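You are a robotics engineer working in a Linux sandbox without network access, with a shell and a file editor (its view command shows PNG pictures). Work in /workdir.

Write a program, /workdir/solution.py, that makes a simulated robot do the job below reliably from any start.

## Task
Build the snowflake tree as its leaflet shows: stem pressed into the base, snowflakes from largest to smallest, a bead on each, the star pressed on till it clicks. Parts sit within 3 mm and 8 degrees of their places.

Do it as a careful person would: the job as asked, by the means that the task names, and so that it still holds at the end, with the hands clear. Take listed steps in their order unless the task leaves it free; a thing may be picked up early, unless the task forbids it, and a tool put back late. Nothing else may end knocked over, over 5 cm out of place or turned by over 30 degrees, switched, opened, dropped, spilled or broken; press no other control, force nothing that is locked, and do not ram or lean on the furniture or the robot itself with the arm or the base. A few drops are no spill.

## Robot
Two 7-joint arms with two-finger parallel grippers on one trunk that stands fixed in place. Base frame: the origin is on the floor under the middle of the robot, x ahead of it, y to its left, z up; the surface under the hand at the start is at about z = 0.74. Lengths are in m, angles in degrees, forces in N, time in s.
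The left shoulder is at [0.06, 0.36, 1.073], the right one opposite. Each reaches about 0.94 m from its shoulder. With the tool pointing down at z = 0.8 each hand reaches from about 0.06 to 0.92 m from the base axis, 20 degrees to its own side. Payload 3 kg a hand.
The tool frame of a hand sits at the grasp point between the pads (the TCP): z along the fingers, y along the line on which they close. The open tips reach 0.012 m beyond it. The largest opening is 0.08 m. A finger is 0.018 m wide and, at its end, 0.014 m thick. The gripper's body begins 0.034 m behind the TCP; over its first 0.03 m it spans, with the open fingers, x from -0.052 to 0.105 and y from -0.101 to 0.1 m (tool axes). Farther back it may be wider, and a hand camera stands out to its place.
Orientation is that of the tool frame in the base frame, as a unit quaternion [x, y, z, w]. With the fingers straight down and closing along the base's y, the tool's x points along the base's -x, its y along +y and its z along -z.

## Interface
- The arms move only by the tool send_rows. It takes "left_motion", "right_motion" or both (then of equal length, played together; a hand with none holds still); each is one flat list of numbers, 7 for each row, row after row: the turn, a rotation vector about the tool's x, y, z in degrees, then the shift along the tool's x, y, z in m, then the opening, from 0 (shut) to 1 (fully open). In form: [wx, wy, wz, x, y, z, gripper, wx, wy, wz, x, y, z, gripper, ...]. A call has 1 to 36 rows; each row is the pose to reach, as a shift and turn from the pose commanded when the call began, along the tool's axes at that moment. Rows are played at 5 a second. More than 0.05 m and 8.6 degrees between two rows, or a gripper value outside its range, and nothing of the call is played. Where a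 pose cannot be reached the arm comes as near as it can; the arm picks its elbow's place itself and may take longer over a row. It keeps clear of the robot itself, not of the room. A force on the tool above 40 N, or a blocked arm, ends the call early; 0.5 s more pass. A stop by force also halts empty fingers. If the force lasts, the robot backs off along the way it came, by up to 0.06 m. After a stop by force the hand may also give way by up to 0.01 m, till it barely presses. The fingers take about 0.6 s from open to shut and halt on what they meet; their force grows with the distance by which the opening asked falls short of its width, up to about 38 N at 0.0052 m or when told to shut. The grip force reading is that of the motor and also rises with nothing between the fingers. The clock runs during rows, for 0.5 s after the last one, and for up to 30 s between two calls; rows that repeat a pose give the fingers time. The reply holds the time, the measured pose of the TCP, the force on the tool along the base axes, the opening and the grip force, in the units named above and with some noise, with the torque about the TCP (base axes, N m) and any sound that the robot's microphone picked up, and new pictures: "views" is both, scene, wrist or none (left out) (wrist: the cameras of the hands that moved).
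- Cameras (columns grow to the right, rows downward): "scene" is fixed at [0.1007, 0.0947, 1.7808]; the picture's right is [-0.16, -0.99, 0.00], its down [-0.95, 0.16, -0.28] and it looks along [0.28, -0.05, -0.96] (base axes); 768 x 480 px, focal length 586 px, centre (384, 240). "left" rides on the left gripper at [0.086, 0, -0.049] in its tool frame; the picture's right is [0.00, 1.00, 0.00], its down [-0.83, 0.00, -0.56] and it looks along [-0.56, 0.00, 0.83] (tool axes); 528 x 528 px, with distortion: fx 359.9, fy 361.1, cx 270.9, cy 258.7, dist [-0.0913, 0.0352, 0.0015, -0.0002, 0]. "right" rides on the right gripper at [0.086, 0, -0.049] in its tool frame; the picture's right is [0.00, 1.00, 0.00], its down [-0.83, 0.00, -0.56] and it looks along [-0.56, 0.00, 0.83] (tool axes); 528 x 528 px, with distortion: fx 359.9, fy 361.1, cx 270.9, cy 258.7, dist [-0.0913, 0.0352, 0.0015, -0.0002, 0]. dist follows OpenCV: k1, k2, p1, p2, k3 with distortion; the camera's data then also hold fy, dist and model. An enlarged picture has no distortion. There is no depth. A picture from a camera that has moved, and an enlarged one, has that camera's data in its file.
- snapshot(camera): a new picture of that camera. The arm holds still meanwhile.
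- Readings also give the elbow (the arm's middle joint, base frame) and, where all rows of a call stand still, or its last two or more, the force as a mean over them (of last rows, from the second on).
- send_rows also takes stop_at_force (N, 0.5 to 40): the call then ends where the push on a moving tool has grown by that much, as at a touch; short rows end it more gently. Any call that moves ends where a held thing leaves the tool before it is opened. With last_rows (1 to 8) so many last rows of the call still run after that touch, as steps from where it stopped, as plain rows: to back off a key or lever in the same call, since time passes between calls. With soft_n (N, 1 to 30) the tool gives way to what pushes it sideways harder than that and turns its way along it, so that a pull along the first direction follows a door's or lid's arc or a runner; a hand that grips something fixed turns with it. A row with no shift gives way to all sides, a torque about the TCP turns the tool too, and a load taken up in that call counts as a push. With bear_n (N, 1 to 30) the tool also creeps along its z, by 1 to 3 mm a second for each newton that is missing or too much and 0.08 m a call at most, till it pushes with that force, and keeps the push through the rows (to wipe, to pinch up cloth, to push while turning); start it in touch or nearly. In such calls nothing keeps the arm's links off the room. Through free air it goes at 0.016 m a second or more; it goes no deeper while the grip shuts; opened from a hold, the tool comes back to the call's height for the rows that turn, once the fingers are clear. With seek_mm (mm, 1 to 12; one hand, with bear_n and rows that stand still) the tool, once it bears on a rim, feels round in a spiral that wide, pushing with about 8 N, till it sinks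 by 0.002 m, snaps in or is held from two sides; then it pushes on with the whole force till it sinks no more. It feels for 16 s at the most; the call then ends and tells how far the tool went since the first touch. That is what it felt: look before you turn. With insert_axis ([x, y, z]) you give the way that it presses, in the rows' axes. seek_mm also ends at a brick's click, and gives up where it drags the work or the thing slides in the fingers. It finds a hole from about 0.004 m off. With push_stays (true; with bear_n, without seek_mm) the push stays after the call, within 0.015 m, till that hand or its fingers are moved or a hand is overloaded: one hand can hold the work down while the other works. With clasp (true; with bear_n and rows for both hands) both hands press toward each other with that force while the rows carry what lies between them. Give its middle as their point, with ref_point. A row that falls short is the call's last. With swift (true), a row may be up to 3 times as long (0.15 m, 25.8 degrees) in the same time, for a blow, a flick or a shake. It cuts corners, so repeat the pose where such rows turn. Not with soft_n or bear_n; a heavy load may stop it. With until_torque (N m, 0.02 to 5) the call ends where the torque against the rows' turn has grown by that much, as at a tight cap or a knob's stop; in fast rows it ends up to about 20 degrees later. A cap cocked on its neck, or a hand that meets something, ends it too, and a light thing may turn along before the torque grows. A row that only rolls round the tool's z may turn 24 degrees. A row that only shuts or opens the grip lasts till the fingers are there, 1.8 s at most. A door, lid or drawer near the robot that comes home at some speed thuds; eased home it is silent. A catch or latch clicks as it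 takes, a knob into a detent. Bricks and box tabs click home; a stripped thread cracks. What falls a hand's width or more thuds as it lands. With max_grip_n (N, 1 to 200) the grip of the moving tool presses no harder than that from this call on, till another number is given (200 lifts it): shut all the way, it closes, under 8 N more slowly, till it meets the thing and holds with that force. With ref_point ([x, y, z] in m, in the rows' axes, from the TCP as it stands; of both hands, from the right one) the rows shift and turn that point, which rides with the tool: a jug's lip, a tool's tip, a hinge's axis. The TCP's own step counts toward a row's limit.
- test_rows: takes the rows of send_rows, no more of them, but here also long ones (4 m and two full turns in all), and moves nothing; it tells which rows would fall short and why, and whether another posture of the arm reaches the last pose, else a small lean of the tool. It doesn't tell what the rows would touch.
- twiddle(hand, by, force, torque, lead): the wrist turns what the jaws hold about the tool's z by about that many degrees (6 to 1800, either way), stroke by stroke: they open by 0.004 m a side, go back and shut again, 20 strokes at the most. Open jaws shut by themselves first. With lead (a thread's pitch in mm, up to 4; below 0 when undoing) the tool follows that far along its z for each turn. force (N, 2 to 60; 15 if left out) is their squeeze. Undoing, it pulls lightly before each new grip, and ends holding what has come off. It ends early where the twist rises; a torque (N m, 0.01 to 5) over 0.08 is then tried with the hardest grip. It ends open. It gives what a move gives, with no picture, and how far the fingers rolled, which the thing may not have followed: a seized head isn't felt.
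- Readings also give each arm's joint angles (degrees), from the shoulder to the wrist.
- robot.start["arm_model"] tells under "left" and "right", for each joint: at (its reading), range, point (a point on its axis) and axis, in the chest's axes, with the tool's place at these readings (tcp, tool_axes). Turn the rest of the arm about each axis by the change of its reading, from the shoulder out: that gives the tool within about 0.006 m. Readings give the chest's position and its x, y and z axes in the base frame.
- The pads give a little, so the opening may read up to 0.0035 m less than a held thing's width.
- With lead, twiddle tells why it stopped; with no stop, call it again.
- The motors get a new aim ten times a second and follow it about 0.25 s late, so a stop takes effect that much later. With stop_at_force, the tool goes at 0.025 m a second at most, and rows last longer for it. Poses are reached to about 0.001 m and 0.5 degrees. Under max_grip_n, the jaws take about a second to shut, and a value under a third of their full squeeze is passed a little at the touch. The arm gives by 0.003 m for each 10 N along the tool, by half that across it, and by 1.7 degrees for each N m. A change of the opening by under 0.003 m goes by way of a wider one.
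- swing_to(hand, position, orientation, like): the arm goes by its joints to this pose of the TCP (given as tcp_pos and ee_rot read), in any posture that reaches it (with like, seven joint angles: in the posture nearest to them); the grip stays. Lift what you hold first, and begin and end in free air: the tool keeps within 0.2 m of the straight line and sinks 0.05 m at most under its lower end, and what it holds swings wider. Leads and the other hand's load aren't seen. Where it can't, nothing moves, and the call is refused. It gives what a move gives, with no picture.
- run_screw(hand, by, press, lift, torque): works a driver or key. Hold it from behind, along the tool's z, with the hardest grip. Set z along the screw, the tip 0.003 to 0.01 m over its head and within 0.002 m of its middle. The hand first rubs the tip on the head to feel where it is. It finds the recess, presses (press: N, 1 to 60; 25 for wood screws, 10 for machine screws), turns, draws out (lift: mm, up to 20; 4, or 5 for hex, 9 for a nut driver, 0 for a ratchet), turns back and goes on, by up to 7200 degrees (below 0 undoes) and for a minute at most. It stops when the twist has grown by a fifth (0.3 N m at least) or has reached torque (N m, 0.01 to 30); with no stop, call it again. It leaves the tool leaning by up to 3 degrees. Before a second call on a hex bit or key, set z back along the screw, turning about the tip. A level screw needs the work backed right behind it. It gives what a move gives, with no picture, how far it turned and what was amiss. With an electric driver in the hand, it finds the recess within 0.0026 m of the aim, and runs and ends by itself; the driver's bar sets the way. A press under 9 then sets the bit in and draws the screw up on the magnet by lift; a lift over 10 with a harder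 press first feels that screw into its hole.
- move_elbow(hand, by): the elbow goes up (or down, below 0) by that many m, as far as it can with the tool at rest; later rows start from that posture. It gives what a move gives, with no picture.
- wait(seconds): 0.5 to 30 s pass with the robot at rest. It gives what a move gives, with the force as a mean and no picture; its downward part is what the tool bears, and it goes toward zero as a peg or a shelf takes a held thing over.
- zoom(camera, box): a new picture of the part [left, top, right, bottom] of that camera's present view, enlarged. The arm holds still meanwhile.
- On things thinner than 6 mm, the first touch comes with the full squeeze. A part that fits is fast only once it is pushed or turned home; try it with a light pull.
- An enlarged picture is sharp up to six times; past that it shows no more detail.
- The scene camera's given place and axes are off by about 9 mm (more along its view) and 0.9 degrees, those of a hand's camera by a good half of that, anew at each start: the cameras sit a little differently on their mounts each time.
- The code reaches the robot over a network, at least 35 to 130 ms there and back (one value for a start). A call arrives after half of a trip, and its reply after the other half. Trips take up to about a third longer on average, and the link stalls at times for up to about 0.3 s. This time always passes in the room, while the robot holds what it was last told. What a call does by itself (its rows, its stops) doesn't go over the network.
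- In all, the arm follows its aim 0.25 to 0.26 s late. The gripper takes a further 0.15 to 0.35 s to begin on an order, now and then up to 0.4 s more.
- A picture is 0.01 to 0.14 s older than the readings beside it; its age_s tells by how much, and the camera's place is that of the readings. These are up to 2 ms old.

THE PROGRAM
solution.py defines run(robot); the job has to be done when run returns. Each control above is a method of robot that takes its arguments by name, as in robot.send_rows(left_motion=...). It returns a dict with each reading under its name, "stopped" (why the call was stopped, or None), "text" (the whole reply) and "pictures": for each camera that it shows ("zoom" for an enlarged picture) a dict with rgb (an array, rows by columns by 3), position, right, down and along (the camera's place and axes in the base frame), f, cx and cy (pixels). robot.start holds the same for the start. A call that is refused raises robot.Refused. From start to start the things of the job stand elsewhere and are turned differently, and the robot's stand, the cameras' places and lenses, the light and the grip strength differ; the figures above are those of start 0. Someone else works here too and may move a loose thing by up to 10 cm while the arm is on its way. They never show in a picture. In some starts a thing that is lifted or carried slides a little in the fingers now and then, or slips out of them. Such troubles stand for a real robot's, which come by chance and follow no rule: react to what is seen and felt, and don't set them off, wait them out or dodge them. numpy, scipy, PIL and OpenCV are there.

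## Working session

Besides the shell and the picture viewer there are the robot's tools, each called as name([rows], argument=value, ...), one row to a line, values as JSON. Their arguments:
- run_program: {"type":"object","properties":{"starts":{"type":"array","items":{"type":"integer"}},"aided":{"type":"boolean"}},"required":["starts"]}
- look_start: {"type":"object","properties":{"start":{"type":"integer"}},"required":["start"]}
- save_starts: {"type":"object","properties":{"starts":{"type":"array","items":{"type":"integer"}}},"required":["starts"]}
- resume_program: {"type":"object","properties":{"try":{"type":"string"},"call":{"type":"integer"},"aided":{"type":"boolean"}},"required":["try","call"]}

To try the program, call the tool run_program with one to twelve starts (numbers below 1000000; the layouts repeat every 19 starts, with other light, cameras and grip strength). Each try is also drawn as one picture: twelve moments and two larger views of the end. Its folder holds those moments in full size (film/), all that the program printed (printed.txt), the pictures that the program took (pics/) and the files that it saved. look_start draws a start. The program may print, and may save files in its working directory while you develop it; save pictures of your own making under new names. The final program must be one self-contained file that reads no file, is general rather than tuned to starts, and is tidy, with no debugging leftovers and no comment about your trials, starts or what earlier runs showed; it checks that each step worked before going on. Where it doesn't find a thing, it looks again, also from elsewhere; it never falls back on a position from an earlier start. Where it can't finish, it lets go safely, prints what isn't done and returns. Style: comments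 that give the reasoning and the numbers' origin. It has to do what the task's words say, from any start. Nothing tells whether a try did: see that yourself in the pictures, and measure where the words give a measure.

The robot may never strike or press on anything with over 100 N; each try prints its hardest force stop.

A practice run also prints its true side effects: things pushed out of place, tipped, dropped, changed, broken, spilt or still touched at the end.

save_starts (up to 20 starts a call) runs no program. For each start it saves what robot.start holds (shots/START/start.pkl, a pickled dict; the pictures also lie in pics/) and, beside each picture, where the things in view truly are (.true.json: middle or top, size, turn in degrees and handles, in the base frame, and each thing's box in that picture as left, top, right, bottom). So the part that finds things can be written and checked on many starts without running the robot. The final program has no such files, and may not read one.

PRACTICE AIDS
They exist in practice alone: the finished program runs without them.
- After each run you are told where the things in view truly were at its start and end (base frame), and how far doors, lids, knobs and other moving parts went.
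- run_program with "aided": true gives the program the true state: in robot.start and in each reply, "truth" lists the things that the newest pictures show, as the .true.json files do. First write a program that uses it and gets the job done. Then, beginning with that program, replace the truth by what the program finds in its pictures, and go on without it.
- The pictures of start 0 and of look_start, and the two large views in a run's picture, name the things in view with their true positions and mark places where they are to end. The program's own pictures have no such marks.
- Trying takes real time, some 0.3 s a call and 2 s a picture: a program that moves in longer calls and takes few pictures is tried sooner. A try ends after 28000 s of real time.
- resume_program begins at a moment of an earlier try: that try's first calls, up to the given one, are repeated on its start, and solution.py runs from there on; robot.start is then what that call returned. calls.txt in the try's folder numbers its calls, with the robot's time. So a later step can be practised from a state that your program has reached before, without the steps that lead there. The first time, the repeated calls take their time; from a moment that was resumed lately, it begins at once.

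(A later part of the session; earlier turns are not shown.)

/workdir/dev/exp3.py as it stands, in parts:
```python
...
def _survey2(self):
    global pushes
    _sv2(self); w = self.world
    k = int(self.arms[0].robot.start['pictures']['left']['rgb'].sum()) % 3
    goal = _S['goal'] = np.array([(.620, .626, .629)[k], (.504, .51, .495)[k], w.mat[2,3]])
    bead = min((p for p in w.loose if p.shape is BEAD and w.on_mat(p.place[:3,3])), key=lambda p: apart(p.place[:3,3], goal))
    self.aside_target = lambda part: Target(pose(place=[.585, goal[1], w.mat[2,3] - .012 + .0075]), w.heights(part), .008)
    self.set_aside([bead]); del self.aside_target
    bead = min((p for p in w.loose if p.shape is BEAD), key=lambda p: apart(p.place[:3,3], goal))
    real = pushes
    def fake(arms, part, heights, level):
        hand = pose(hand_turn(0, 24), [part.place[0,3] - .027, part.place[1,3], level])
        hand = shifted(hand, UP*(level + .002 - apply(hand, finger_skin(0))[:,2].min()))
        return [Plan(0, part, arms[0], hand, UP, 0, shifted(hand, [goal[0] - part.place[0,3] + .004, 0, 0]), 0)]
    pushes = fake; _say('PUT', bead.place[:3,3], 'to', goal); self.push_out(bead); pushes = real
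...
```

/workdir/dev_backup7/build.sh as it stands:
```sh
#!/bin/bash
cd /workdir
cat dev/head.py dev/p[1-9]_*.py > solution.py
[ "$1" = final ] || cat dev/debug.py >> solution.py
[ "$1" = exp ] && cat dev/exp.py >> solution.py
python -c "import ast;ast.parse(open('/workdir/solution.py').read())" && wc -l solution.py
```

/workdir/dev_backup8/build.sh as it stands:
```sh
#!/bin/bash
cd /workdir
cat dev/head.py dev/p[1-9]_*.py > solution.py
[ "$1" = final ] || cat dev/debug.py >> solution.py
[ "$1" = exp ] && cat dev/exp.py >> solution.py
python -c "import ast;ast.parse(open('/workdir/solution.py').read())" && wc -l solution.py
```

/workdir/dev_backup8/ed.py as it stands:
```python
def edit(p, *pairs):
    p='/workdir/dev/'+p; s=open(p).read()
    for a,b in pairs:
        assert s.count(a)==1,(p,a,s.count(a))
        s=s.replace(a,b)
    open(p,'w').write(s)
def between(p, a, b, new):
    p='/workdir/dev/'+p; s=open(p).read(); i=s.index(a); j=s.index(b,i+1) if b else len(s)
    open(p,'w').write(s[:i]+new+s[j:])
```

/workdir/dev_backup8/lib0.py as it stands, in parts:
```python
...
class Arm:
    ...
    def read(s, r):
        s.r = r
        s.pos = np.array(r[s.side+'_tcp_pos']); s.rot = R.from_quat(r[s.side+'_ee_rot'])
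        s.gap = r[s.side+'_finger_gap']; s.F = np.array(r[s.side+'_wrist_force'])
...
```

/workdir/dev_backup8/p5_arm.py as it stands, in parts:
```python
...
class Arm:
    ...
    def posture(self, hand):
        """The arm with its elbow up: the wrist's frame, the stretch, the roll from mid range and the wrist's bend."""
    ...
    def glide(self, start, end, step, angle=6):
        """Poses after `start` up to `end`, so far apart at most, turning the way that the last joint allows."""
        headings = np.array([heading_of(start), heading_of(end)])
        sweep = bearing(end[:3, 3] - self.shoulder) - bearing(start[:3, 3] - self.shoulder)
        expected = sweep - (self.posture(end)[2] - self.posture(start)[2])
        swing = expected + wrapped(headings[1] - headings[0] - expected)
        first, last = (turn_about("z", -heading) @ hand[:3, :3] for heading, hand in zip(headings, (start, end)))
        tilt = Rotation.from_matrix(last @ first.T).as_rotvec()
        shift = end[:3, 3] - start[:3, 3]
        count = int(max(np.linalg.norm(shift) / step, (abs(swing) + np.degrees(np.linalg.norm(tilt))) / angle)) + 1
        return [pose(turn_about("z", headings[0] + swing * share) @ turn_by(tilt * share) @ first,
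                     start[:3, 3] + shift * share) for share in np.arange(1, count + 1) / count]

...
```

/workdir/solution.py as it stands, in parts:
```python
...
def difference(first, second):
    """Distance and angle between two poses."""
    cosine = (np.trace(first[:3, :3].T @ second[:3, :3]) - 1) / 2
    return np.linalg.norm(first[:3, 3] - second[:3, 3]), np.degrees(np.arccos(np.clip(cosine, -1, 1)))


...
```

run_program(starts=[12,31,50,88], aided=true)

```text
start 12: the program ran to its end; ended at 639 s after 393 calls; force stops 0; side effects: none; picture: runs/035_start12/film.png
truly, at the start (base frame, m): huge green snowflake middle [0.635, 0.35, 0.766], turned -90.0 degrees; red wooden bead middle [0.752, 0.347, 0.747], turned -31.0 degrees; large white snowflake middle [0.64, -0.205, 0.766], turned -67.0 degrees; red wooden bead middle [0.63, 0.449, 0.747], turned -157.0 degrees; large green snowflake middle [0.49, 0.34, 0.766], turned -44.0 degrees; red wooden bead middle [0.713, 0.185, 0.759], turned 8.0 degrees; medium white snowflake middle [0.5, -0.2, 0.766], turned -21.0 degrees; red wooden bead middle [0.497, -0.081, 0.759], turned -101.0 degrees; medium green snowflake middle [0.65, 0.215, 0.766], turned 2.0 degrees; red wooden bead middle [0.357, -0.051, 0.747], turned -157.0 degrees; small white snowflake middle [0.655, -0.075, 0.766], turned 25.0 degrees; red wooden bead middle [0.405, 0.197, 0.759], turned -135.0 degrees; small green snowflake middle [0.54, 0.22, 0.766], turned 48.0 degrees; red wooden bead middle [0.372, 0.139, 0.747], turned 6.0 degrees; tree stem middle [0.55, -0.08, 0.845], turned -90.0 degrees; gold star topper middle [0.435, -0.125, 0.783], turned -90.0 degrees
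truly, at the end (base frame, m): huge green snowflake middle [0.59, 0.07, 0.8], turned -90.0 degrees; red wooden bead middle [0.752, 0.347, 0.747], turned -31.0 degrees; large white snowflake middle [0.64, -0.205, 0.766], turned -67.0 degrees; red wooden bead middle [0.63, 0.449, 0.747], turned -157.0 degrees; large green snowflake middle [0.49, 0.34, 0.766], turned -44.0 degrees; red wooden bead middle [0.62, 0.504, 0.747], turned 11.0 degrees; medium white snowflake middle [0.5, -0.2, 0.766], turned -21.0 degrees; red wooden bead middle [0.497, -0.081, 0.759], turned -101.0 degrees; medium green snowflake middle [0.65, 0.215, 0.766], turned 2.0 degrees; red wooden bead middle [0.357, -0.051, 0.747], turned -157.0 degrees; small white snowflake middle [0.655, -0.075, 0.766], turned 25.0 degrees; red wooden bead middle [0.405, 0.197, 0.759], turned -135.0 degrees; small green snowflake middle [0.54, 0.22, 0.766], turned 48.0 degrees; red wooden bead middle [0.372, 0.139, 0.747], turned 6.0 degrees; tree stem middle [0.59, 0.07, 0.852], turned -90.0 degrees; gold star topper middle [0.435, -0.125, 0.783], turned -90.0 degrees
bead: row 20 steps farther than a row can; nothing moved
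bead: row 8 steps farther than a row can; nothing moved
bead: row 8 steps farther than a row can; nothing moved
bead: row 8 steps farther than a row can; nothing moved
bead: row 8 steps farther than a row can; nothing moved
bead: row 8 steps farther than a row can; nothing moved
bead: row 8 steps farther than a row can; nothing moved
bead: row 8 steps farther than a row can; nothing moved
bead: row 8 steps farther than a row can; nothing moved
bead: row 8 steps farther than a row can; nothing moved
Stopped, because bead 1 would not go on. Not done: bead 1, flake 2, bead 2, flake 3, bead 3, flake 4, bead 4, flake 5, bead 5, flake 6, bead 6, flake 7, bead 7, star.

start 31: the program ran to its end; ended at 154 s after 86 calls; force stops 0; side effects: none; picture: runs/035_start31/film.png
truly, at the start (base frame, m): huge green snowflake middle [0.635, 0.35, 0.766], turned -90.0 degrees; red wooden bead middle [0.752, 0.347, 0.747], turned -31.0 degrees; large white snowflake middle [0.64, -0.205, 0.766], turned -67.0 degrees; red wooden bead middle [0.63, 0.449, 0.747], turned -157.0 degrees; large green snowflake middle [0.49, 0.34, 0.766], turned -44.0 degrees; red wooden bead middle [0.713, 0.185, 0.759], turned 8.0 degrees; medium white snowflake middle [0.5, -0.2, 0.766], turned -21.0 degrees; red wooden bead middle [0.497, -0.081, 0.759], turned -101.0 degrees; medium green snowflake middle [0.65, 0.215, 0.766], turned 2.0 degrees; red wooden bead middle [0.357, -0.051, 0.747], turned -157.0 degrees; small white snowflake middle [0.655, -0.075, 0.766], turned 25.0 degrees; red wooden bead middle [0.405, 0.197, 0.759], turned -135.0 degrees; small green snowflake middle [0.54, 0.22, 0.766], turned 48.0 degrees; red wooden bead middle [0.372, 0.139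, 0.747], turned 6.0 degrees; tree stem middle [0.55, -0.08, 0.845], turned -90.0 degrees; gold star topper middle [0.435, -0.125, 0.783], turned -90.0 degrees
truly, at the end (base frame, m): huge green snowflake middle [0.635, 0.35, 0.766], turned -90.0 degrees; red wooden bead middle [0.752, 0.347, 0.747], turned -31.0 degrees; large white snowflake middle [0.64, -0.205, 0.766], turned -67.0 degrees; red wooden bead middle [0.63, 0.449, 0.747], turned -157.0 degrees; large green snowflake middle [0.49, 0.34, 0.766], turned -44.0 degrees; red wooden bead middle [0.48, 0.172, 0.759], turned 11.0 degrees; medium white snowflake middle [0.5, -0.2, 0.766], turned -21.0 degrees; red wooden bead middle [0.497, -0.081, 0.759], turned -101.0 degrees; medium green snowflake middle [0.65, 0.215, 0.766], turned 2.0 degrees; red wooden bead middle [0.357, -0.051, 0.747], turned -157.0 degrees; small white snowflake middle [0.655, -0.075, 0.766], turned 25.0 degrees; red wooden bead middle [0.405, 0.197, 0.759], turned -135.0 degrees; small green snowflake middle [0.54, 0.22, 0.766], turned 48.0 degrees; red wooden bead middle [0.372, 0.139, 0.747], turned 6.0 degrees; tree stem middle [0.55, -0.08, 0.845], turned -90.0 degrees; gold star topper middle [0.435, -0.125, 0.783], turned -90.0 degrees
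Stopped, because it lies in the fingers so that it cannot be seated. Not done: stem, flake 1, bead 1, flake 2, bead 2, flake 3, bead 3, flake 4, bead 4, flake 5, bead 5, flake 6, bead 6, flake 7, bead 7, star.

start 50: the program ran to its end; ended at 724 s after 391 calls; force stops 0; side effects: none; picture: runs/035_start50/film.png
truly, at the start (base frame, m): huge green snowflake middle [0.635, 0.35, 0.766], turned -90.0 degrees; red wooden bead middle [0.752, 0.347, 0.747], turned -31.0 degrees; large white snowflake middle [0.64, -0.205, 0.766], turned -67.0 degrees; red wooden bead middle [0.63, 0.449, 0.747], turned -157.0 degrees; large green snowflake middle [0.49, 0.34, 0.766], turned -44.0 degrees; red wooden bead middle [0.713, 0.185, 0.759], turned 8.0 degrees; medium white snowflake middle [0.5, -0.2, 0.766], turned -21.0 degrees; red wooden bead middle [0.497, -0.081, 0.759], turned -101.0 degrees; medium green snowflake middle [0.65, 0.215, 0.766], turned 2.0 degrees; red wooden bead middle [0.357, -0.051, 0.747], turned -157.0 degrees; small white snowflake middle [0.655, -0.075, 0.766], turned 25.0 degrees; red wooden bead middle [0.405, 0.197, 0.759], turned -135.0 degrees; small green snowflake middle [0.54, 0.22, 0.766], turned 48.0 degrees; red wooden bead middle [0.372, 0.139, 0.747], turned 6.0 degrees; tree stem middle [0.55, -0.08, 0.845], turned -90.0 degrees; gold star topper middle [0.435, -0.125, 0.783], turned -90.0 degrees
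truly, at the end (base frame, m): huge green snowflake middle [0.591, 0.07, 0.8], turned -90.0 degrees; red wooden bead middle [0.752, 0.347, 0.747], turned -31.0 degrees; large white snowflake middle [0.64, -0.205, 0.766], turned -67.0 degrees; red wooden bead middle [0.63, 0.449, 0.747], turned -157.0 degrees; large green snowflake middle [0.49, 0.34, 0.766], turned -44.0 degrees; red wooden bead middle [0.62, 0.504, 0.747], turned 11.0 degrees; medium white snowflake middle [0.5, -0.2, 0.766], turned -21.0 degrees; red wooden bead middle [0.497, -0.081, 0.759], turned -101.0 degrees; medium green snowflake middle [0.65, 0.215, 0.766], turned 2.0 degrees; red wooden bead middle [0.357, -0.051, 0.747], turned -157.0 degrees; small white snowflake middle [0.655, -0.075, 0.766], turned 25.0 degrees; red wooden bead middle [0.405, 0.197, 0.759], turned -135.0 degrees; small green snowflake middle [0.54, 0.22, 0.766], turned 48.0 degrees; red wooden bead middle [0.372, 0.139, 0.747], turned 6.0 degrees; tree stem middle [0.591, 0.07, 0.852], turned -90.0 degrees; gold star topper middle [0.435, -0.125, 0.783], turned -90.0 degrees
bead: row 20 steps farther than a row can; nothing moved
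bead: row 9 steps farther than a row can; nothing moved
bead: row 9 steps farther than a row can; nothing moved
bead: row 9 steps farther than a row can; nothing moved
bead: row 9 steps farther than a row can; nothing moved
bead: row 9 steps farther than a row can; nothing moved
bead: row 9 steps farther than a row can; nothing moved
bead: row 9 steps farther than a row can; nothing moved
bead: row 9 steps farther than a row can; nothing moved
bead: row 9 steps farther than a row can; nothing moved
Stopped, because bead 1 would not go on. Not done: bead 1, flake 2, bead 2, flake 3, bead 3, flake 4, bead 4, flake 5, bead 5, flake 6, bead 6, flake 7, bead 7, star.

start 88: the program ran to its end; ended at 220 s after 128 calls; force stops 0; side effects: none; picture: runs/035_start88/film.png
truly, at the start (base frame, m): huge green snowflake middle [0.635, 0.35, 0.766], turned -90.0 degrees; red wooden bead middle [0.752, 0.347, 0.747], turned -31.0 degrees; large white snowflake middle [0.64, -0.205, 0.766], turned -67.0 degrees; red wooden bead middle [0.63, 0.449, 0.747], turned -157.0 degrees; large green snowflake middle [0.49, 0.34, 0.766], turned -44.0 degrees; red wooden bead middle [0.713, 0.185, 0.759], turned 8.0 degrees; medium white snowflake middle [0.5, -0.2, 0.766], turned -21.0 degrees; red wooden bead middle [0.497, -0.081, 0.759], turned -101.0 degrees; medium green snowflake middle [0.65, 0.215, 0.766], turned 2.0 degrees; red wooden bead middle [0.357, -0.051, 0.747], turned -157.0 degrees; small white snowflake middle [0.655, -0.075, 0.766], turned 25.0 degrees; red wooden bead middle [0.405, 0.197, 0.759], turned -135.0 degrees; small green snowflake middle [0.54, 0.22, 0.766], turned 48.0 degrees; red wooden bead middle [0.372, 0.139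, 0.747], turned 6.0 degrees; tree stem middle [0.55, -0.08, 0.845], turned -90.0 degrees; gold star topper middle [0.435, -0.125, 0.783], turned -90.0 degrees
truly, at the end (base frame, m): huge green snowflake middle [0.635, 0.35, 0.766], turned -90.0 degrees; red wooden bead middle [0.752, 0.347, 0.747], turned -31.0 degrees; large white snowflake middle [0.64, -0.205, 0.766], turned -67.0 degrees; red wooden bead middle [0.63, 0.449, 0.747], turned -157.0 degrees; large green snowflake middle [0.49, 0.34, 0.766], turned -44.0 degrees; red wooden bead middle [0.629, 0.494, 0.747], turned 56.0 degrees; medium white snowflake middle [0.5, -0.2, 0.766], turned -21.0 degrees; red wooden bead middle [0.497, -0.081, 0.759], turned -101.0 degrees; medium green snowflake middle [0.65, 0.215, 0.766], turned 2.0 degrees; red wooden bead middle [0.357, -0.051, 0.747], turned -157.0 degrees; small white snowflake middle [0.655, -0.075, 0.766], turned 25.0 degrees; red wooden bead middle [0.405, 0.197, 0.759], turned -135.0 degrees; small green snowflake middle [0.54, 0.22, 0.766], turned 48.0 degrees; red wooden bead middle [0.372, 0.139, 0.747], turned 6.0 degrees; tree stem middle [0.55, -0.08, 0.845], turned -90.0 degrees; gold star topper middle [0.435, -0.125, 0.783], turned -90.0 degrees
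Stopped, because row 3 steps farther than a row can; nothing moved. Not done: stem, flake 1, bead 1, flake 2, bead 2, flake 3, bead 3, flake 4, bead 4, flake 5, bead 5, flake 6, bead 6, flake 7, bead 7, star.
```

```bash
cd /workdir; for s in 12 88 31; do echo "=== $s"; sed -n '/set_aside/,$p' runs/035_start$s/log.txt | grep -v "tree True\|inspect_tree\|inspect_load\|MISSING" | cut -c1-200 | awk '/PUT/{p=1} {print}' | head -$([ $s = 12 ] && echo 75 || echo 45) | tail -$([ $s = 12 ] && echo 32 || echo 28); done; sed -n 80,130p dev/debug.py
```

```text
=== 12
[156 254s]     send_rows right {'stop_at_force': 16} [0.5923, 0.0703, 0.9258] [0.2, 0.7, 1.5] 0.0062 stopped in row 9 (right hand): the force on the tool changed by as much as was asked; the commanded
[161 259s]   fit020 check_seat stem q 0.99 d [-0.8 -0.4 -1.1] 0.4 deg tilt 0.4 ERR [-0.3  0.8 -2.3] yaw 0.0 truetilt 0
[161 259s]   check_seat True True cpu 0.0
[163 265s]   travel right [ 0.421 -0.419  1.109] head -109 tilt 41 J [   0  -36  -24  150   29   67 -103] model roll -68 bend 76
[164 265s]   choose flake 1 left [0.617 0.318 0.771] head 60 tilt 0 cost 7.1 fall 0.058 cpu 0.2
[164 265s] pick ['flake 1']
[166 268s]     move_elbow
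[168 273s]   travel left [0.617 0.318 0.811] head 60 tilt 0 J [   6   27   -2  125    1   28 -117] model roll 71 bend 28
[169 273s]   fit022 inspect flake q 0.98 d [-0.8 -0.5  0.1] 0.3 deg tilt 0.3 ERR [-0.3 -0.1 -0.6] yaw -0.2 truetilt 0
[173 280s]   fit023 is_still_there flake q 0.99 d [-0.1  0.1 -0. ] 0.2 deg tilt 0.2 ERR [-0.4  0.  -0.8] yaw -0.2 truetilt 0
[175 284s] thread ['flake 1']
[177 289s]   travel left [0.57  0.036 0.97 ] head 60 tilt 0 J [ 24  16   9 114  -3  51 -85] model roll 42 bend 51
[181 291s]   bring [0.572 0.036 0.806] head 61 tilt 0 fall 0.065 cpu 0.4
[187 302s]   fit028 check_seat flake q 0.86 d [-0.   0.2  0.7] 0.2 deg tilt 0.2 ERR [ 0.1  0.4 -0. ] yaw 0.1 truetilt 1
[187 302s]   check_seat True True cpu 0.0
[188 302s]   choose bead left [0.618 0.504 0.757] head -0 tilt 24 cost 41.8 fall 0.092 cpu 4.6
[188 302s] pick ['bead 1']
[189 309s]   travel left [0.618 0.504 0.797] head -0 tilt 24 J [ 25  15   8 112  -3  53 -85] model roll 42 bend 53
[191 312s] look_round ['bead 1']
[195 320s]   travel left [0.59  0.469 0.962] head -130 tilt 10 J [  4  11 -18 120  11  57  30] model roll -78 bend 57
[198 324s]   travel left [0.576 0.52  0.962] head 160 tilt 10 J [ -2  11 -15 120  -4  57 -34] model roll -13 bend 58
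[201 327s]   travel left [0.619 0.532 0.965] head 90 tilt 15 J [ -5  12 -10 120 -18  45 -92] model roll 46 bend 46
[205 332s]   travel left [0.582 0.483 0.963] head 30 tilt 34 J [  -6    2  -14  142  -67    6 -104] model roll 65 bend 6
[206 332s]   fit030 miss_knocked bead q 0.97 d [-1.   0.5  0.7] 1.5 deg tilt 1.5 ERR [-0.1  0.4  0.4] yaw -0.0 truetilt 0
[206 332s]   found bead [0.6198 0.5045 0.7468] tilt 0 ERR [-0.2  0.5 -0.2] yaw -0.0 truetilt 0
[206 332s] sweep ['bead 1']
[207 332s]   choose bead left [0.619 0.504 0.757] head -0 tilt 24 cost 46.8 fall 0.092 cpu 5.1
[207 332s] pick ['bead 1']
[208 339s]   travel left [0.619 0.504 0.797] head -0 tilt 24 J [  -6    2  -14  142  -67    6 -104] model roll 65 bend 6
[210 341s] look_round ['bead 1']
[214 351s]   travel left [0.59  0.469 0.962] head -130 tilt 10 J [  3  11 -16 121  11  57  30] model roll -78 bend 57
[218 356s]   travel left [0.576 0.52  0.962] head 160 tilt 10 J [ -3  11 -14 121  -4  57 -34] model roll -13 bend 57
=== 88
[66 89s] pick ['stem']
[70 120s]   travel left [0.712 0.185 0.808] head 180 tilt 8 J [ 22  40  -7 104   4  28  13] model roll -63 bend 28
[71 120s]   fit003 inspect bead q 0.85 d [-0.9  0.7  0.9] 0.7 deg tilt 0.6 ERR [-1.4  0.7  1.1] yaw -0.0 truetilt 0
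[71 120s]   fit004 inspect bead q 0.85 d [0.7 0.  0.2] 3.0 deg tilt 0.4 ERR [-0.6  0.7  0.5] yaw -0.0 truetilt 0
[77 128s]   fit005 is_still_there bead q 0.72 d [-0.3 -0.   0.1] 1.1 deg tilt 0.2 ERR [-0.9  0.7  0.3] yaw -0.0 truetilt 0
[81 140s]   travel left [0.585 0.495 0.783] head -132 tilt 8 J [  7  30 -18 131  15  14  25] model roll -92 bend 14
[88 145s]   bring [0.585 0.494 0.757] head -132 tilt 8 fall 0.000 cpu 0.3
[91 151s] look_round ['stem']
[93 153s]   travel left [0.554 0.458 0.963] head -130 tilt 10 J [ 10   5 -23 128   9  55  31] model roll -78 bend 55
[97 158s]   travel left [0.54  0.509 0.963] head 160 tilt 10 J [  6   5 -22 128  -5  55 -33] model roll -14 bend 56
[100 162s]   travel left [0.583 0.522 0.966] head 90 tilt 15 J [  4   6 -18 129 -18  42 -91] model roll 45 bend 43
[104 166s]   travel left [0.545 0.473 0.963] head 30 tilt 34 J [  0  -3 -20 148 -75   7 -98] model roll 61 bend 5
[105 166s]   fit009 miss_knocked bead q 0.85 d [-0.7 -0.1  0.9] 0.7 deg tilt 0.7 ERR [-0.4  0.3  1.1] yaw 0.0 truetilt 0
[105 166s]   found bead [0.5839 0.4941 0.7472] tilt 0 ERR [-0.1  0.1  0.2] yaw -0.0 truetilt 0
[105 166s] sweep ['stem']
[105 166s] PUT [0.5839 0.4941 0.7472] to [0.629  0.495  0.7517]
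[105 166s] push_out ['stem']
[109 173s]   travel left [0.557 0.494 0.806] head -0 tilt 24 J [ -18   28  -10  137  -66  -16 -138] model roll 129 bend -15
[110 173s]   fit010 inspect bead q 1.00 d [-0.6  0.4 -0.2] 2.7 deg tilt 2.7 ERR [-0.7  0.5  0.1] yaw -0.0 truetilt 0
[110 173s]   fit011 inspect bead q 1.00 d [ 0.1  0.  -0. ] 1.5 deg tilt 1.2 ERR [-0.6  0.5  0.2] yaw -0.0 truetilt 0
[115 184s]     send_rows left {'stop_at_force': 3} [0.5632, 0.4939, 0.7552] [0.1, -0.4, 0.9] 0.0 stopped in row 6 (left hand): the force on the tool changed by as much as was asked; the commanded pose
[116 186s]     send_rows left {'stop_at_force': 3} [0.5712, 0.4925, 0.7549] [-0.6, -1.2, 1.9] 0.0 stopped in row 5 (left hand): the force on the tool changed by as much as was asked; the commanded pos
[117 187s]     send_rows left {'stop_at_force': 3} [0.5732, 0.4941, 0.7548] [-0.6, -0.5, 0.0] 0.0 stopped in row 3 (left hand): the force on the tool changed by as much as was asked; the commanded pos
[119 193s] look_round ['stem']
[123 207s]   travel left [0.554 0.459 0.963] head -130 tilt 10 J [ 19  22 -28 132  74  15  99] model roll -160 bend 5
[124 208s]     move_elbow
[127 220s]   travel left [0.43  0.421 1.104] head 114 tilt 37 J [ 38 -60 -55 152 -13  58 -65] model roll 62 bend 70
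[127 220s] end cpu 25
=== 31
[63 86s] set_aside ['stem']
[64 86s]   choose bead left [0.712 0.183 0.768] head 180 tilt 8 cost 3.9 fall 0.000 cpu 1.7
[64 86s] pick ['stem']
[68 117s]   travel left [0.712 0.183 0.808] head 180 tilt 8 J [ 22  40  -6 104   4  29  14] model roll -63 bend 29
[69 117s]   fit003 inspect bead q 0.88 d [-0.4  1.8  1.4] 0.3 deg tilt 0.1 ERR [-1.2  0.1  1.4] yaw 0.0 truetilt 0
[69 117s]   fit004 inspect bead q 0.88 d [1.1 0.  0.4] 0.5 deg tilt 0.3 ERR [-0.1  0.2  0.5] yaw -0.0 truetilt 0
[73 124s]   fit005 is_still_there bead q 0.73 d [ 0.5 -0.3  0.4] 0.4 deg tilt 0.2 ERR [ 0.4 -0.1  0.4] yaw -0.0 truetilt 0
[77 134s]   travel left [0.584 0.51  0.784] head -177 tilt 8 J [-11  29  -4 131  16  13 -26] model roll -26 bend 12
[78 134s] MISHAP in bring it lies in the fingers so that it cannot be seated
[78 134s] MISHAP in set_aside it lies in the fingers so that it cannot be seated
[78 134s] put_down ['stem']
[79 138s]   travel left [0.479 0.17  0.807] head -180 tilt 8 J [ 42  18 -14 149   6   7  22] model roll -83 bend 7
[80 143s]     send_rows left {'stop_at_force': 3} [0.4796, 0.1718, 0.7686] [0.2, 1.1, -0.5] 0.0193 stopped in row 20 (left hand): the force on the tool changed by as much as was asked; the commanded p
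[82 145s]     send_rows left {'stop_at_force': 3} [0.4794, 0.1717, 0.7686] [0.2, 0.4, -0.1] 0.0193 stopped in row 3 (left hand): the force on the tool changed by as much as was asked; the commanded po
[86 154s]   travel left [0.431 0.421 1.104] head 114 tilt 37 J [ 38 -60 -55 152 -13  58 -65] model roll 62 bend 70
[86 154s] end cpu 25
Builder.survey = _sv
class _Spy:
    def __init__(s, robot): s.robot, s.start, s.Refused = robot, robot.start, robot.Refused; _S['truth'] = robot.start.get('truth', [])
    def __getattr__(s, name):
        def call(**k):
            r = getattr(s.robot, name)(**k); _S['calls'] += 1; _S['t'] = r.get('time', _S['t'])
            if r.get('pictures') and 'truth' in r: _S['truth'] = r['truth'] + [t for t in _S['truth'] if 'bead' in t['name'] and all(apart(t['centre'], u['centre']) > .002 for u in r['truth']) or t['name'] not in [u['name'] for u in r['truth']]]
            extra = [l for l in r['text'].split('\n') if l.strip() and not l.startswith(('left_', 'right_', 'chest', 'time', 'truth', 'every row', 'stops so far', 'left joints allow', 'right joints allow'))]
            if name in ('move_elbow', 'swing_to'): _say('   ', name)
            if name == 'send_rows' and (r['stopped'] or extra) or name == 'test_rows' and extra:
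                side = 'left' if 'left_motion' in k else 'right'
                _say('   ', name, side, {a: b for a, b in k.items() if 'motion' not in a}, r.get(side+'_tcp_pos'), r.get(side+'_wrist_force'), r.get(side+'_finger_gap'), r['stopped'], ' | '.join(extra)[:170])
            return r
        return call
_run = run
def run(robot):
    try: _run(_Spy(robot))
    except Exception: _say(_tb.format_exc()); print(_tb.format_exc()[-400:])
    _say('end cpu %.0f' % _time.process_time())
_if = Builder.inspect_finished
def _ifin(self):
    _if(self); _say('  FINISHED turns', np.round([askew(*e) for e in self.world.built if e[0].step], 1), 'sway', (self.world.sway[:2]*1e3).round(1))
Builder.inspect_finished = _ifin
_ch = Builder.choose
def _choose(self, parts, target):
    r = _ch(self, parts, target)
    if r is None:
        w = self.world; ix = lambda s: (FLAKES + [BEAD, BASE, STEM, STAR]).index(s)
        _pk.dump(dict(mat=w.mat, ground=w.ground, fixtures=w.fixtures, tree=w.tree, sway=w.sway, loose=[(p.name, ix(p.shape), p.place) for p in w.loose],
                      built=[(ix(s), seat) for s, seat in w.built], parts=[(p.name, ix(p.shape), p.place) for p in parts], seat=target.seat), open('none%d.pkl' % _S['calls'], 'wb'))
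    return r
Builder.choose = _choose
```

```bash
cd /workdir; cat > /tmp/e.py <<'E'
exec(open('dev/ed.py').read())
edit('p5_arm.py',('''        expected = sweep - (self.posture(end)[2] - self.posture(start)[2])
''','''        # The modelled roll jumps where the wrist is nearly straight, so a small move just turns the short way.
        small = abs(sweep) + difference(start, end)[1] < 25
        expected = 0.0 if small else sweep - (self.posture(end)[2] - self.posture(start)[2])
'''))
E
python /tmp/e.py; sed -i 's/\[.585, goal\[1\]/[.575, goal[1]/' dev/exp3.py; dev/build.sh; cat dev/exp3.py >> solution.py
```

```text
2295 solution.py
```

run_program(starts=[12,31,50,88], aided=true)

```text
start 12: the program ran to its end; ended at 224 s after 138 calls; force stops 0; side effects: none; picture: runs/036_start12/film.png
truly, at the start (base frame, m): huge green snowflake middle [0.635, 0.35, 0.766], turned -90.0 degrees; red wooden bead middle [0.752, 0.347, 0.747], turned -31.0 degrees; large white snowflake middle [0.64, -0.205, 0.766], turned -67.0 degrees; red wooden bead middle [0.63, 0.449, 0.747], turned -157.0 degrees; large green snowflake middle [0.49, 0.34, 0.766], turned -44.0 degrees; red wooden bead middle [0.713, 0.185, 0.759], turned 8.0 degrees; medium white snowflake middle [0.5, -0.2, 0.766], turned -21.0 degrees; red wooden bead middle [0.497, -0.081, 0.759], turned -101.0 degrees; medium green snowflake middle [0.65, 0.215, 0.766], turned 2.0 degrees; red wooden bead middle [0.357, -0.051, 0.747], turned -157.0 degrees; small white snowflake middle [0.655, -0.075, 0.766], turned 25.0 degrees; red wooden bead middle [0.405, 0.197, 0.759], turned -135.0 degrees; small green snowflake middle [0.54, 0.22, 0.766], turned 48.0 degrees; red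 wooden bead middle [0.372, 0.139, 0.747], turned 6.0 degrees; tree stem middle [0.55, -0.08, 0.845], turned -90.0 degrees; gold star topper middle [0.435, -0.125, 0.783], turned -90.0 degrees
truly, at the end (base frame, m): huge green snowflake middle [0.635, 0.35, 0.766], turned -90.0 degrees; red wooden bead middle [0.752, 0.347, 0.747], turned -31.0 degrees; large white snowflake middle [0.64, -0.205, 0.766], turned -67.0 degrees; red wooden bead middle [0.63, 0.449, 0.747], turned -157.0 degrees; large green snowflake middle [0.49, 0.34, 0.766], turned -44.0 degrees; red wooden bead middle [0.62, 0.503, 0.747], turned 11.0 degrees; medium white snowflake middle [0.5, -0.2, 0.766], turned -21.0 degrees; red wooden bead middle [0.497, -0.081, 0.759], turned -101.0 degrees; medium green snowflake middle [0.65, 0.215, 0.766], turned 2.0 degrees; red wooden bead middle [0.357, -0.051, 0.747], turned -157.0 degrees; small white snowflake middle [0.655, -0.075, 0.766], turned 25.0 degrees; red wooden bead middle [0.405, 0.197, 0.759], turned -135.0 degrees; small green snowflake middle [0.54, 0.22, 0.766], turned 48.0 degrees; red wooden bead middle [0.372, 0.139, 0.747], turned 6.0 degrees; tree stem middle [0.55, -0.08, 0.845], turned -90.0 degrees; gold star topper middle [0.435, -0.125, 0.783], turned -90.0 degrees
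between grips: the left hand did not get to where it was sent (it fell behind)
between grips: the left hand did not get to where it was sent (it fell behind)
between grips: the left hand did not get to where it was sent (it fell behind)
between grips: the left hand did not get to where it was sent (it fell behind)
between grips: the left hand did not get to where it was sent (it fell behind)
between grips: the left hand did not get to where it was sent (it fell behind)
between grips: the left hand did not get to where it was sent (it fell behind)
between grips: the left hand did not get to where it was sent (it fell behind)
between grips: the left hand did not get to where it was sent (it fell behind)
between grips: the left hand did not get to where it was sent (it fell behind)
Stopped, because stem would not go on. Not done: stem, flake 1, bead 1, flake 2, bead 2, flake 3, bead 3, flake 4, bead 4, flake 5, bead 5, flake 6, bead 6, flake 7, bead 7, star.

start 31: the program ran to its end; ended at 399 s after 230 calls; force stops 0; side effects: none; picture: runs/036_start31/film.png
truly, at the start (base frame, m): huge green snowflake middle [0.635, 0.35, 0.766], turned -90.0 degrees; red wooden bead middle [0.752, 0.347, 0.747], turned -31.0 degrees; large white snowflake middle [0.64, -0.205, 0.766], turned -67.0 degrees; red wooden bead middle [0.63, 0.449, 0.747], turned -157.0 degrees; large green snowflake middle [0.49, 0.34, 0.766], turned -44.0 degrees; red wooden bead middle [0.713, 0.185, 0.759], turned 8.0 degrees; medium white snowflake middle [0.5, -0.2, 0.766], turned -21.0 degrees; red wooden bead middle [0.497, -0.081, 0.759], turned -101.0 degrees; medium green snowflake middle [0.65, 0.215, 0.766], turned 2.0 degrees; red wooden bead middle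 [0.357, -0.051, 0.747], turned -157.0 degrees; small white snowflake middle [0.655, -0.075, 0.766], turned 25.0 degrees; red wooden bead middle [0.405, 0.197, 0.759], turned -135.0 degrees; small green snowflake middle [0.54, 0.22, 0.766], turned 48.0 degrees; red wooden bead middle [0.372, 0.139, 0.747], turned 6.0 degrees; tree stem middle [0.55, -0.08, 0.845], turned -90.0 degrees; gold star topper middle [0.435, -0.125, 0.783], turned -90.0 degrees
truly, at the end (base frame, m): huge green snowflake middle [0.59, 0.07, 0.8], turned -86.0 degrees; red wooden bead middle [0.752, 0.347, 0.747], turned -31.0 degrees; large white snowflake middle [0.64, -0.205, 0.766], turned -67.0 degrees; red wooden bead middle [0.63, 0.449, 0.747], turned -157.0 degrees; large green snowflake middle [0.49, 0.34, 0.766], turned -44.0 degrees; red wooden bead middle [0.59, 0.07, 0.81], turned 26.0 degrees; medium white snowflake middle [0.5, -0.2, 0.766], turned -21.0 degrees; red wooden bead middle [0.497, -0.081, 0.759], turned -101.0 degrees; medium green snowflake middle [0.65, 0.215, 0.766], turned 2.0 degrees; red wooden bead middle [0.357, -0.051, 0.747], turned -157.0 degrees; small white snowflake middle [0.655, -0.075, 0.766], turned 25.0 degrees; red wooden bead middle [0.405, 0.197, 0.759], turned -135.0 degrees; small green snowflake middle [0.54, 0.22, 0.766], turned 48.0 degrees; red wooden bead middle [0.372, 0.139, 0.747], turned 6.0 degrees; tree stem middle [0.59, 0.07, 0.852], turned -81.0 degrees; gold star topper middle [0.435, -0.125, 0.783], turned -90.0 degrees
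Stopped, because experiment over. Not done: flake 2, bead 2, flake 3, bead 3, flake 4, bead 4, flake 5, bead 5, flake 6, bead 6, flake 7, bead 7, star.

start 50: the program ran to its end; ended at 166 s after 90 calls; force stops 0; side effects: none; picture: runs/036_start50/film.png
truly, at the start (base frame, m): huge green snowflake middle [0.635, 0.35, 0.766], turned -90.0 degrees; red wooden bead middle [0.752, 0.347, 0.747], turned -31.0 degrees; large white snowflake middle [0.64, -0.205, 0.766], turned -67.0 degrees; red wooden bead middle [0.63, 0.449, 0.747], turned -157.0 degrees; large green snowflake middle [0.49, 0.34, 0.766], turned -44.0 degrees; red wooden bead middle [0.713, 0.185, 0.759], turned 8.0 degrees; medium white snowflake middle [0.5, -0.2, 0.766], turned -21.0 degrees; red wooden bead middle [0.497, -0.081, 0.759], turned -101.0 degrees; medium green snowflake middle [0.65, 0.215, 0.766], turned 2.0 degrees; red wooden bead middle [0.357, -0.051, 0.747], turned -157.0 degrees; small white snowflake middle [0.655, -0.075, 0.766], turned 25.0 degrees; red wooden bead middle [0.405, 0.197, 0.759], turned -135.0 degrees; small green snowflake middle [0.54, 0.22, 0.766], turned 48.0 degrees; red wooden bead middle [0.372, 0.139, 0.747], turned 6.0 degrees; tree stem middle [0.55, -0.08, 0.845], turned -90.0 degrees; gold star topper middle [0.435, -0.125, 0.783], turned -90.0 degrees
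truly, at the end (base frame, m): huge green snowflake middle [0.635, 0.35, 0.766], turned -90.0 degrees; red wooden bead middle [0.752, 0.347, 0.747], turned -31.0 degrees; large white snowflake middle [0.64, -0.205, 0.766], turned -67.0 degrees; red wooden bead middle [0.63, 0.449, 0.747], turned -157.0 degrees; large green snowflake middle [0.49, 0.34, 0.766], turned -44.0 degrees; red wooden bead middle [0.48, 0.171, 0.759], turned 13.0 degrees; medium white snowflake middle [0.5, -0.2, 0.766], turned -21.0 degrees; red wooden bead middle [0.497, -0.081, 0.759], turned -101.0 degrees; medium green snowflake middle [0.65, 0.215, 0.766], turned 2.0 degrees; red wooden bead middle [0.357, -0.051, 0.747], turned -157.0 degrees; small white snowflake middle [0.655, -0.075, 0.766], turned 25.0 degrees; red wooden bead middle [0.405, 0.197, 0.759], turned -135.0 degrees; small green snowflake middle [0.54, 0.22, 0.766], turned 48.0 degrees; red wooden bead middle [0.372, 0.139, 0.747], turned 6.0 degrees; tree stem middle [0.55, -0.08, 0.845], turned -90.0 degrees; gold star topper middle [0.435, -0.125, 0.783], turned -90.0 degrees
Stopped, because it lies in the fingers so that it cannot be seated. Not done: stem, flake 1, bead 1, flake 2, bead 2, flake 3, bead 3, flake 4, bead 4, flake 5, bead 5, flake 6, bead 6, flake 7, bead 7, star.

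start 88: the program ran to its end; ended at 381 s after 228 calls; force stops 0; side effects: none; picture: runs/036_start88/film.png
truly, at the start (base frame, m): huge green snowflake middle [0.635, 0.35, 0.766], turned -90.0 degrees; red wooden bead middle [0.752, 0.347, 0.747], turned -31.0 degrees; large white snowflake middle [0.64, -0.205, 0.766], turned -67.0 degrees; red wooden bead middle [0.63, 0.449, 0.747], turned -157.0 degrees; large green snowflake middle [0.49, 0.34, 0.766], turned -44.0 degrees; red wooden bead middle [0.713, 0.185, 0.759], turned 8.0 degrees; medium white snowflake middle [0.5, -0.2, 0.766], turned -21.0 degrees; red wooden bead middle [0.497, -0.081, 0.759], turned -101.0 degrees; medium green snowflake middle [0.65, 0.215, 0.766], turned 2.0 degrees; red wooden bead middle [0.357, -0.051, 0.747], turned -157.0 degrees; small white snowflake middle [0.655, -0.075, 0.766], turned 25.0 degrees; red wooden bead middle [0.405, 0.197, 0.759], turned -135.0 degrees; small green snowflake middle [0.54, 0.22, 0.766], turned 48.0 degrees; red wooden bead middle [0.372, 0.139, 0.747], turned 6.0 degrees; tree stem middle [0.55, -0.08, 0.845], turned -90.0 degrees; gold star topper middle [0.435, -0.125, 0.783], turned -90.0 degrees
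truly, at the end (base frame, m): huge green snowflake middle [0.59, 0.07, 0.8], turned -90.0 degrees; red wooden bead middle [0.752, 0.347, 0.747], turned -31.0 degrees; large white snowflake middle [0.64, -0.205, 0.766], turned -67.0 degrees; red wooden bead middle [0.59, 0.071, 0.81], turned -153.0 degrees; large green snowflake middle [0.49, 0.34, 0.766], turned -44.0 degrees; red wooden bead middle [0.575, 0.493, 0.747], turned 7.0 degrees; medium white snowflake middle [0.5, -0.2, 0.766], turned -21.0 degrees; red wooden bead middle [0.497, -0.081, 0.759], turned -101.0 degrees; medium green snowflake middle [0.65, 0.215, 0.766], turned 2.0 degrees; red wooden bead middle [0.357, -0.051, 0.747], turned -157.0 degrees; small white snowflake middle [0.655, -0.075, 0.766], turned 25.0 degrees; red wooden bead middle [0.405, 0.197, 0.759], turned -135.0 degrees; small green snowflake middle [0.54, 0.22, 0.766], turned 48.0 degrees; red wooden bead middle [0.372, 0.139, 0.747], turned 6.0 degrees; tree stem middle [0.59, 0.07, 0.852], turned -95.0 degrees; gold star topper middle [0.435, -0.125, 0.783], turned -90.0 degrees
Stopped, because experiment over. Not done: flake 2, bead 2, flake 3, bead 3, flake 4, bead 4, flake 5, bead 5, flake 6, bead 6, flake 7, bead 7, star.
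```

```bash
cd /workdir; for s in 12 31 88; do echo "=== $s"; sed -n '/PUT/,$p' runs/036_start$s/log.txt | grep  "PUT\|travel left\|found bead\|choose bead\|MISHAP\|push_out\|bead q\|send_rows left\|test_rows\|elbow\|swing" | cut -c1-230 | head -$([ $s = 12 ] && echo 26 || echo 40) | cut -c1-$([ $s = 12 ] && echo 260 || echo 130); done
```

```text
=== 12
[98 164s] PUT [0.576  0.5038 0.7468] to [0.62   0.504  0.7513]
[98 164s] push_out ['stem']
[102 170s]   travel left [0.549 0.504 0.806] head -0 tilt 24 J [ -39   30    9  126 -115   -9  -95] model roll 127 bend -15
[103 170s]   fit009 inspect bead q 0.96 d [-0.7 -0.6  0.3] 1.0 deg tilt 1.0 ERR [-0.7  0.2  0.1] yaw -0.0 truetilt 0
[103 170s]   fit010 inspect bead q 0.96 d [-0.  0.  0.] 0.7 deg tilt 0.5 ERR [-0.7  0.2 -0.1] yaw -0.0 truetilt 0
[107 180s]     send_rows left {'stop_at_force': 3} [0.5559, 0.5041, 0.755] [-0.3, -0.2, 0.1] 0.0 stopped in row 6 (left hand): the force on the tool changed by as much as was asked; the commanded pose now lies on the row's line, a
[111 188s]     test_rows left {} None None None None left hand would fall short: row 2, 3, 4, 5 (row 2: joint 5, 6 at its end (1 is at the shoulder); short by 0.02 m and 28.0 degrees; another posture of the arm reaches the 
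[112 188s]     test_rows left {} None None None None left hand would fall short: row 2, 3 (row 2: joint 5, 6 at its end (1 is at the shoulder); short by 0.046 m and 46.0 degrees; another posture of the arm reaches the last 
[113 188s]     test_rows left {} None None None None left hand would fall short: row 2 (row 2: joint 5, 6 at its end (1 is at the shoulder); short by 0.075 m and 43.0 degrees; another posture of the arm reaches the last pos
[115 191s]   travel left [0.537 0.482 0.963] head 30 tilt 34 J [  62   20  -85  131 -132  -18  -29] model roll 62 bend 4
[116 191s]   fit011 miss_knocked bead q 1.00 d [-0.9 -0.1 -0.2] 0.8 deg tilt 0.8 ERR [ 0.1 -0.  -0.3] yaw 0.0 truetilt 0
[116 191s]   found bead [0.6204 0.5029 0.7468] tilt 0 ERR [ 0.4 -0.1 -0.2] yaw 0.0 truetilt 0
[117 193s]     move_elbow
[118 195s]     send_rows left {} [0.5205, 0.4729, 0.9862] [0.5, 0.5, -0.6] 0.0 None left hand out of reach, approached as far as the arm can: row 6 (row 6: joint 5, 6 at its end (1 is at the shoulder); short by 0.005 m and 4.0 deg
[118 195s]   travel left [0.43  0.421 1.104] head 114 tilt 37 J [  55   21  -73  120 -164  -33   17] model roll 82 bend 20
[118 195s] MISHAP in choose the left hand did not get to where it was sent (it fell behind)
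[119 196s]     move_elbow
[120 198s]     send_rows left {} [0.5191, 0.4728, 0.9899] [-0.4, -0.7, 0.7] 0.0 None left hand out of reach, approached as far as the arm can: row 3 (row 3: joint 5, 6 at its end (1 is at the shoulder); short by 0.007 m and 5.0 de
[120 198s]   travel left [0.43  0.421 1.104] head 114 tilt 37 J [  57   20  -74  120 -164  -32   17] model roll 83 bend 20
[120 198s] MISHAP in choose the left hand did not get to where it was sent (it fell behind)
[121 199s]     move_elbow
[122 201s]     send_rows left {} [0.5186, 0.4717, 0.9938] [0.1, 0.4, -1.2] 0.0 None left hand out of reach, approached as far as the arm can: row 3 (row 3: joint 5, 6 at its end (1 is at the shoulder); short by 0.007 m and 5.0 deg
[122 201s]   travel left [0.43  0.421 1.104] head 114 tilt 37 J [  58   20  -76  120 -165  -33   18] model roll 82 bend 20
[122 201s] MISHAP in choose the left hand did not get to where it was sent (it fell behind)
[123 202s]     move_elbow
[124 204s]     send_rows left {} [0.5176, 0.4721, 0.9972] [-0.1, -0.5, 0.8] 0.0 None left hand out of reach, approached as far as the arm can: row 3 (row 3: joint 5, 6 at its end (1 is at the shoulder); short by 0.006 m and 5.0 de
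=== 31
[101 166s] PUT [0.5749 0.5103 0.7468] to [0.626  0.51   0.7513]
[101 166s] push_out ['stem']
[105 172s]   travel left [0.548 0.51  0.806] head -0 tilt 24 J [ -18   29  -14  135  -77  -18 -129] model roll 127 bend -15
[106 172s]   fit009 inspect bead q 1.00 d [-1.   0.   0.3] 1.9 deg tilt 1.9 ERR [-1.1 -0.7  0.2] yaw 0.0 truetilt 0
[106 172s]   fit010 inspect bead q 1.00 d [-0.  0.  0.] 0.7 deg tilt 0.7 ERR [-1.1 -0.7 -0.2] yaw -0.0 truetilt 0
[115 191s]     move_elbow
[117 201s]   travel left [0.544 0.476 0.962] head -130 tilt 10 J [-15   4   0 130   7  55  30] model roll -76 bend 55
[120 204s]   travel left [0.531 0.527 0.962] head 160 tilt 10 J [-17   4   0 129  -8  55 -33] model roll -12 bend 55
[123 208s]   travel left [0.574 0.538 0.965] head 90 tilt 15 J [-18   6   2 129 -22  43 -90] model roll 47 bend 43
[127 213s]   travel left [0.532 0.468 0.963] head 30 tilt 34 J [-22  -5   1 150 -76   5 -97] model roll 59 bend 5
[128 213s]   fit011 miss_knocked bead q 0.87 d [-2.  -0.1  1.8] 0.9 deg tilt 0.8 ERR [-0.7 -0.7  1.6] yaw 0.0 truetilt 0
[128 213s]   found bead [0.626  0.5114 0.7468] tilt 0 ERR [-0.  -0.6 -0.2] yaw -0.0 truetilt 0
[130 221s]   travel left [0.431 0.421 1.104] head 114 tilt 37 J [  -9  -34  -14  150   32   65 -102] model roll 62 bend 70
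[133 224s]     move_elbow
[142 240s]     move_elbow
[178 300s]     move_elbow
[180 305s]   travel left [0.654 0.317 0.811] head 120 tilt 0 J [  8  31  -4 117   4  32 -59] model roll 11 bend 32
[190 322s]   travel left [0.612 0.039 0.969] head 120 tilt 0 J [ 27  22   4 105  -2  54 -29] model roll -15 bend 54
[207 339s]   choose bead left [0.624 0.511 0.757] head 2 tilt 30 cost 34.5 fall 0.087 cpu 13.0
[211 364s]   travel left [0.604 0.511 0.792] head 2 tilt 30 J [ -17   35  -10  131  -50  -22 -150] model roll 129 bend -20
[214 371s]   fit032 is_still_there bead q 0.00 d [0. 0. 0.] 0.0 deg tilt 0.0 ERR [-0.  -0.6 -0.2] yaw -0.0 truetilt 0
[219 382s]   travel left [0.589 0.07  0.979] head 15 tilt 30 J [  70   12  -40  128  -33   25 -105] model roll 56 bend 30
[220 382s]   fit033 inspect_load bead q 0.85 d [-0.6 -0.3  1. ] 1.1 deg tilt 1.2 ERR [-1.  -0.5 -0.2] yaw -0.0 truetilt 1
[222 383s]   fit035 inspect_load bead q 0.85 d [ 0.1 -0.2 -0.1] 0.4 deg tilt 0.5 ERR [-0.7 -0.4 -0.1] yaw 0.0 truetilt 1
[224 386s]   fit036 inspect_load bead q 0.86 d [-0.   0.1 -0.1] 0.1 deg tilt 0.1 ERR [-0.7 -1.  -0.3] yaw -0.0 truetilt 1
[226 390s]     send_rows left {} [0.588, 0.0692, 0.9097] [0.0, -0.5, -0.2] 0.0294 None heard: thud
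[228 392s]   fit037 check_seat bead q 0.82 d [ 0.2 -0.3  2.5] 2.1 deg tilt 1.7 ERR [-0.4 -0.8  1.3] yaw 0.0 truetilt 0
[230 399s]   travel left [0.431 0.421 1.104] head 114 tilt 37 J [ 33 -54 -51 152  -5  57 -72] model roll 62 bend 70
=== 88
[106 170s] PUT [0.6301 0.4494 0.7468] to [0.629  0.495  0.7513]
[106 170s] push_out ['stem']
[110 178s]   travel left [0.603 0.449 0.806] head -0 tilt 24 J [ -21   29    0  132  -64   -9 -135] model roll 126 bend -11
[111 178s]   fit010 inspect bead q 1.00 d [-1.2 -0.4 -1.1] 3.1 deg tilt 3.1 ERR [-1.1 -0.  -1.4] yaw -0.0 truetilt 0
[111 178s]   fit011 inspect bead q 0.98 d [ 0.4  0.  -0.1] 1.4 deg tilt 1.4 ERR [-0.7  0.  -0.4] yaw 0.0 truetilt 0
[115 188s]     send_rows left {'stop_at_force': 3} [0.6005, 0.4483, 0.755] [0.9, -0.1, 0.2] 0.0002 stopped in row 19 (left hand): 
[121 202s]   travel left [0.6   0.413 0.962] head -130 tilt 10 J [  6  11 -14 121  11  57  35] model roll -83 bend 56
[125 206s]   travel left [0.586 0.464 0.962] head 160 tilt 10 J [  1  10 -12 121  -4  58 -28] model roll -19 bend 58
[128 210s]   travel left [0.629 0.477 0.965] head 90 tilt 15 J [ -2  12  -7 120 -19  47 -85] model roll 40 bend 48
[132 215s]   travel left [0.591 0.428 0.963] head 30 tilt 34 J [ -2   2 -10 142 -67  10 -98] model roll 60 bend 10
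[133 215s]   fit013 miss_knocked bead q 0.95 d [ 0.1 -0.1  1. ] 1.0 deg tilt 1.0 ERR [-0.6  0.9  0.7] yaw -0.0 truetilt 0
[133 215s]   found bead [0.6295 0.4493 0.7468] tilt 0 ERR [-0.5  0.3 -0.2] yaw 0.0 truetilt 0
[135 223s]   travel left [0.43  0.421 1.104] head 114 tilt 37 J [  0 -37 -23 151  26  62 -97] model roll 62 bend 70
[138 227s]     move_elbow
[152 248s]     move_elbow
[168 273s]     move_elbow
[173 282s]     move_elbow
[175 287s]   travel left [0.616 0.318 0.811] head 60 tilt 0 J [   8   27   -4  125    4   28 -118] model roll 71 bend 28
[187 306s]   travel left [0.569 0.038 0.97 ] head 60 tilt 0 J [ 30  16   3 113  -1  51 -87] model roll 43 bend 51
[200 321s]   choose bead left [0.629 0.447 0.757] head 75 tilt 40 cost 15.0 fall 0.029 cpu 6.3
[203 339s]   travel left [0.629 0.447 0.797] head 75 tilt 40 J [ 24  36 -27 121 -57  28 -50] model roll 2 bend 40
[204 339s]   fit029 inspect bead q 0.75 d [ 0.4 -0.7 -1. ] 1.2 deg tilt 0.8 ERR [-0.1 -0.4 -1.2] yaw 0.0 truetilt 0
[204 339s]   fit030 inspect bead q 0.80 d [ 0.1  0.2 -0.1] 0.9 deg tilt 0.5 ERR [-0.  -0.2 -0.3] yaw -0.0 truetilt 0
[210 349s]   fit031 is_still_there bead q 0.67 d [0.1 0.1 0.1] 1.4 deg tilt 1.4 ERR [ 0.1 -0.  -0.2] yaw -0.0 truetilt 0
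[213 354s]     move_elbow
[216 361s]   travel left [0.589 0.067 0.978] head 79 tilt 40 J [ 37  26   2  98 -36  80 -48] model roll 3 bend 80
[217 361s]   fit032 inspect_load bead q 0.85 d [-0.3  0.2  0.8] 2.0 deg tilt 2.2 ERR [ 0.   0.3 -0.4] yaw -0.0 truetilt 0
[220 363s]   fit034 inspect_load bead q 0.87 d [0.3 0.1 0.2] 0.3 deg tilt 0.2 ERR [ 0.2 -0.1  0. ] yaw -0.0 truetilt 2
[222 366s]   fit035 inspect_load bead q 0.89 d [-0.2  0.1  0.3] 0.6 deg tilt 0.8 ERR [-0.4  0.7  0.4] yaw 0.0 truetilt 2
[227 376s]   fit036 check_seat bead q 0.81 d [-0.2  1.5  1.1] 1.7 deg tilt 1.3 ERR [-0.8  0.3 -0.2] yaw 0.0 truetilt 0
[228 381s]   travel left [0.43  0.421 1.104] head 114 tilt 37 J [ 15 -42 -35 152  16  58 -88] model roll 61 bend 70
```

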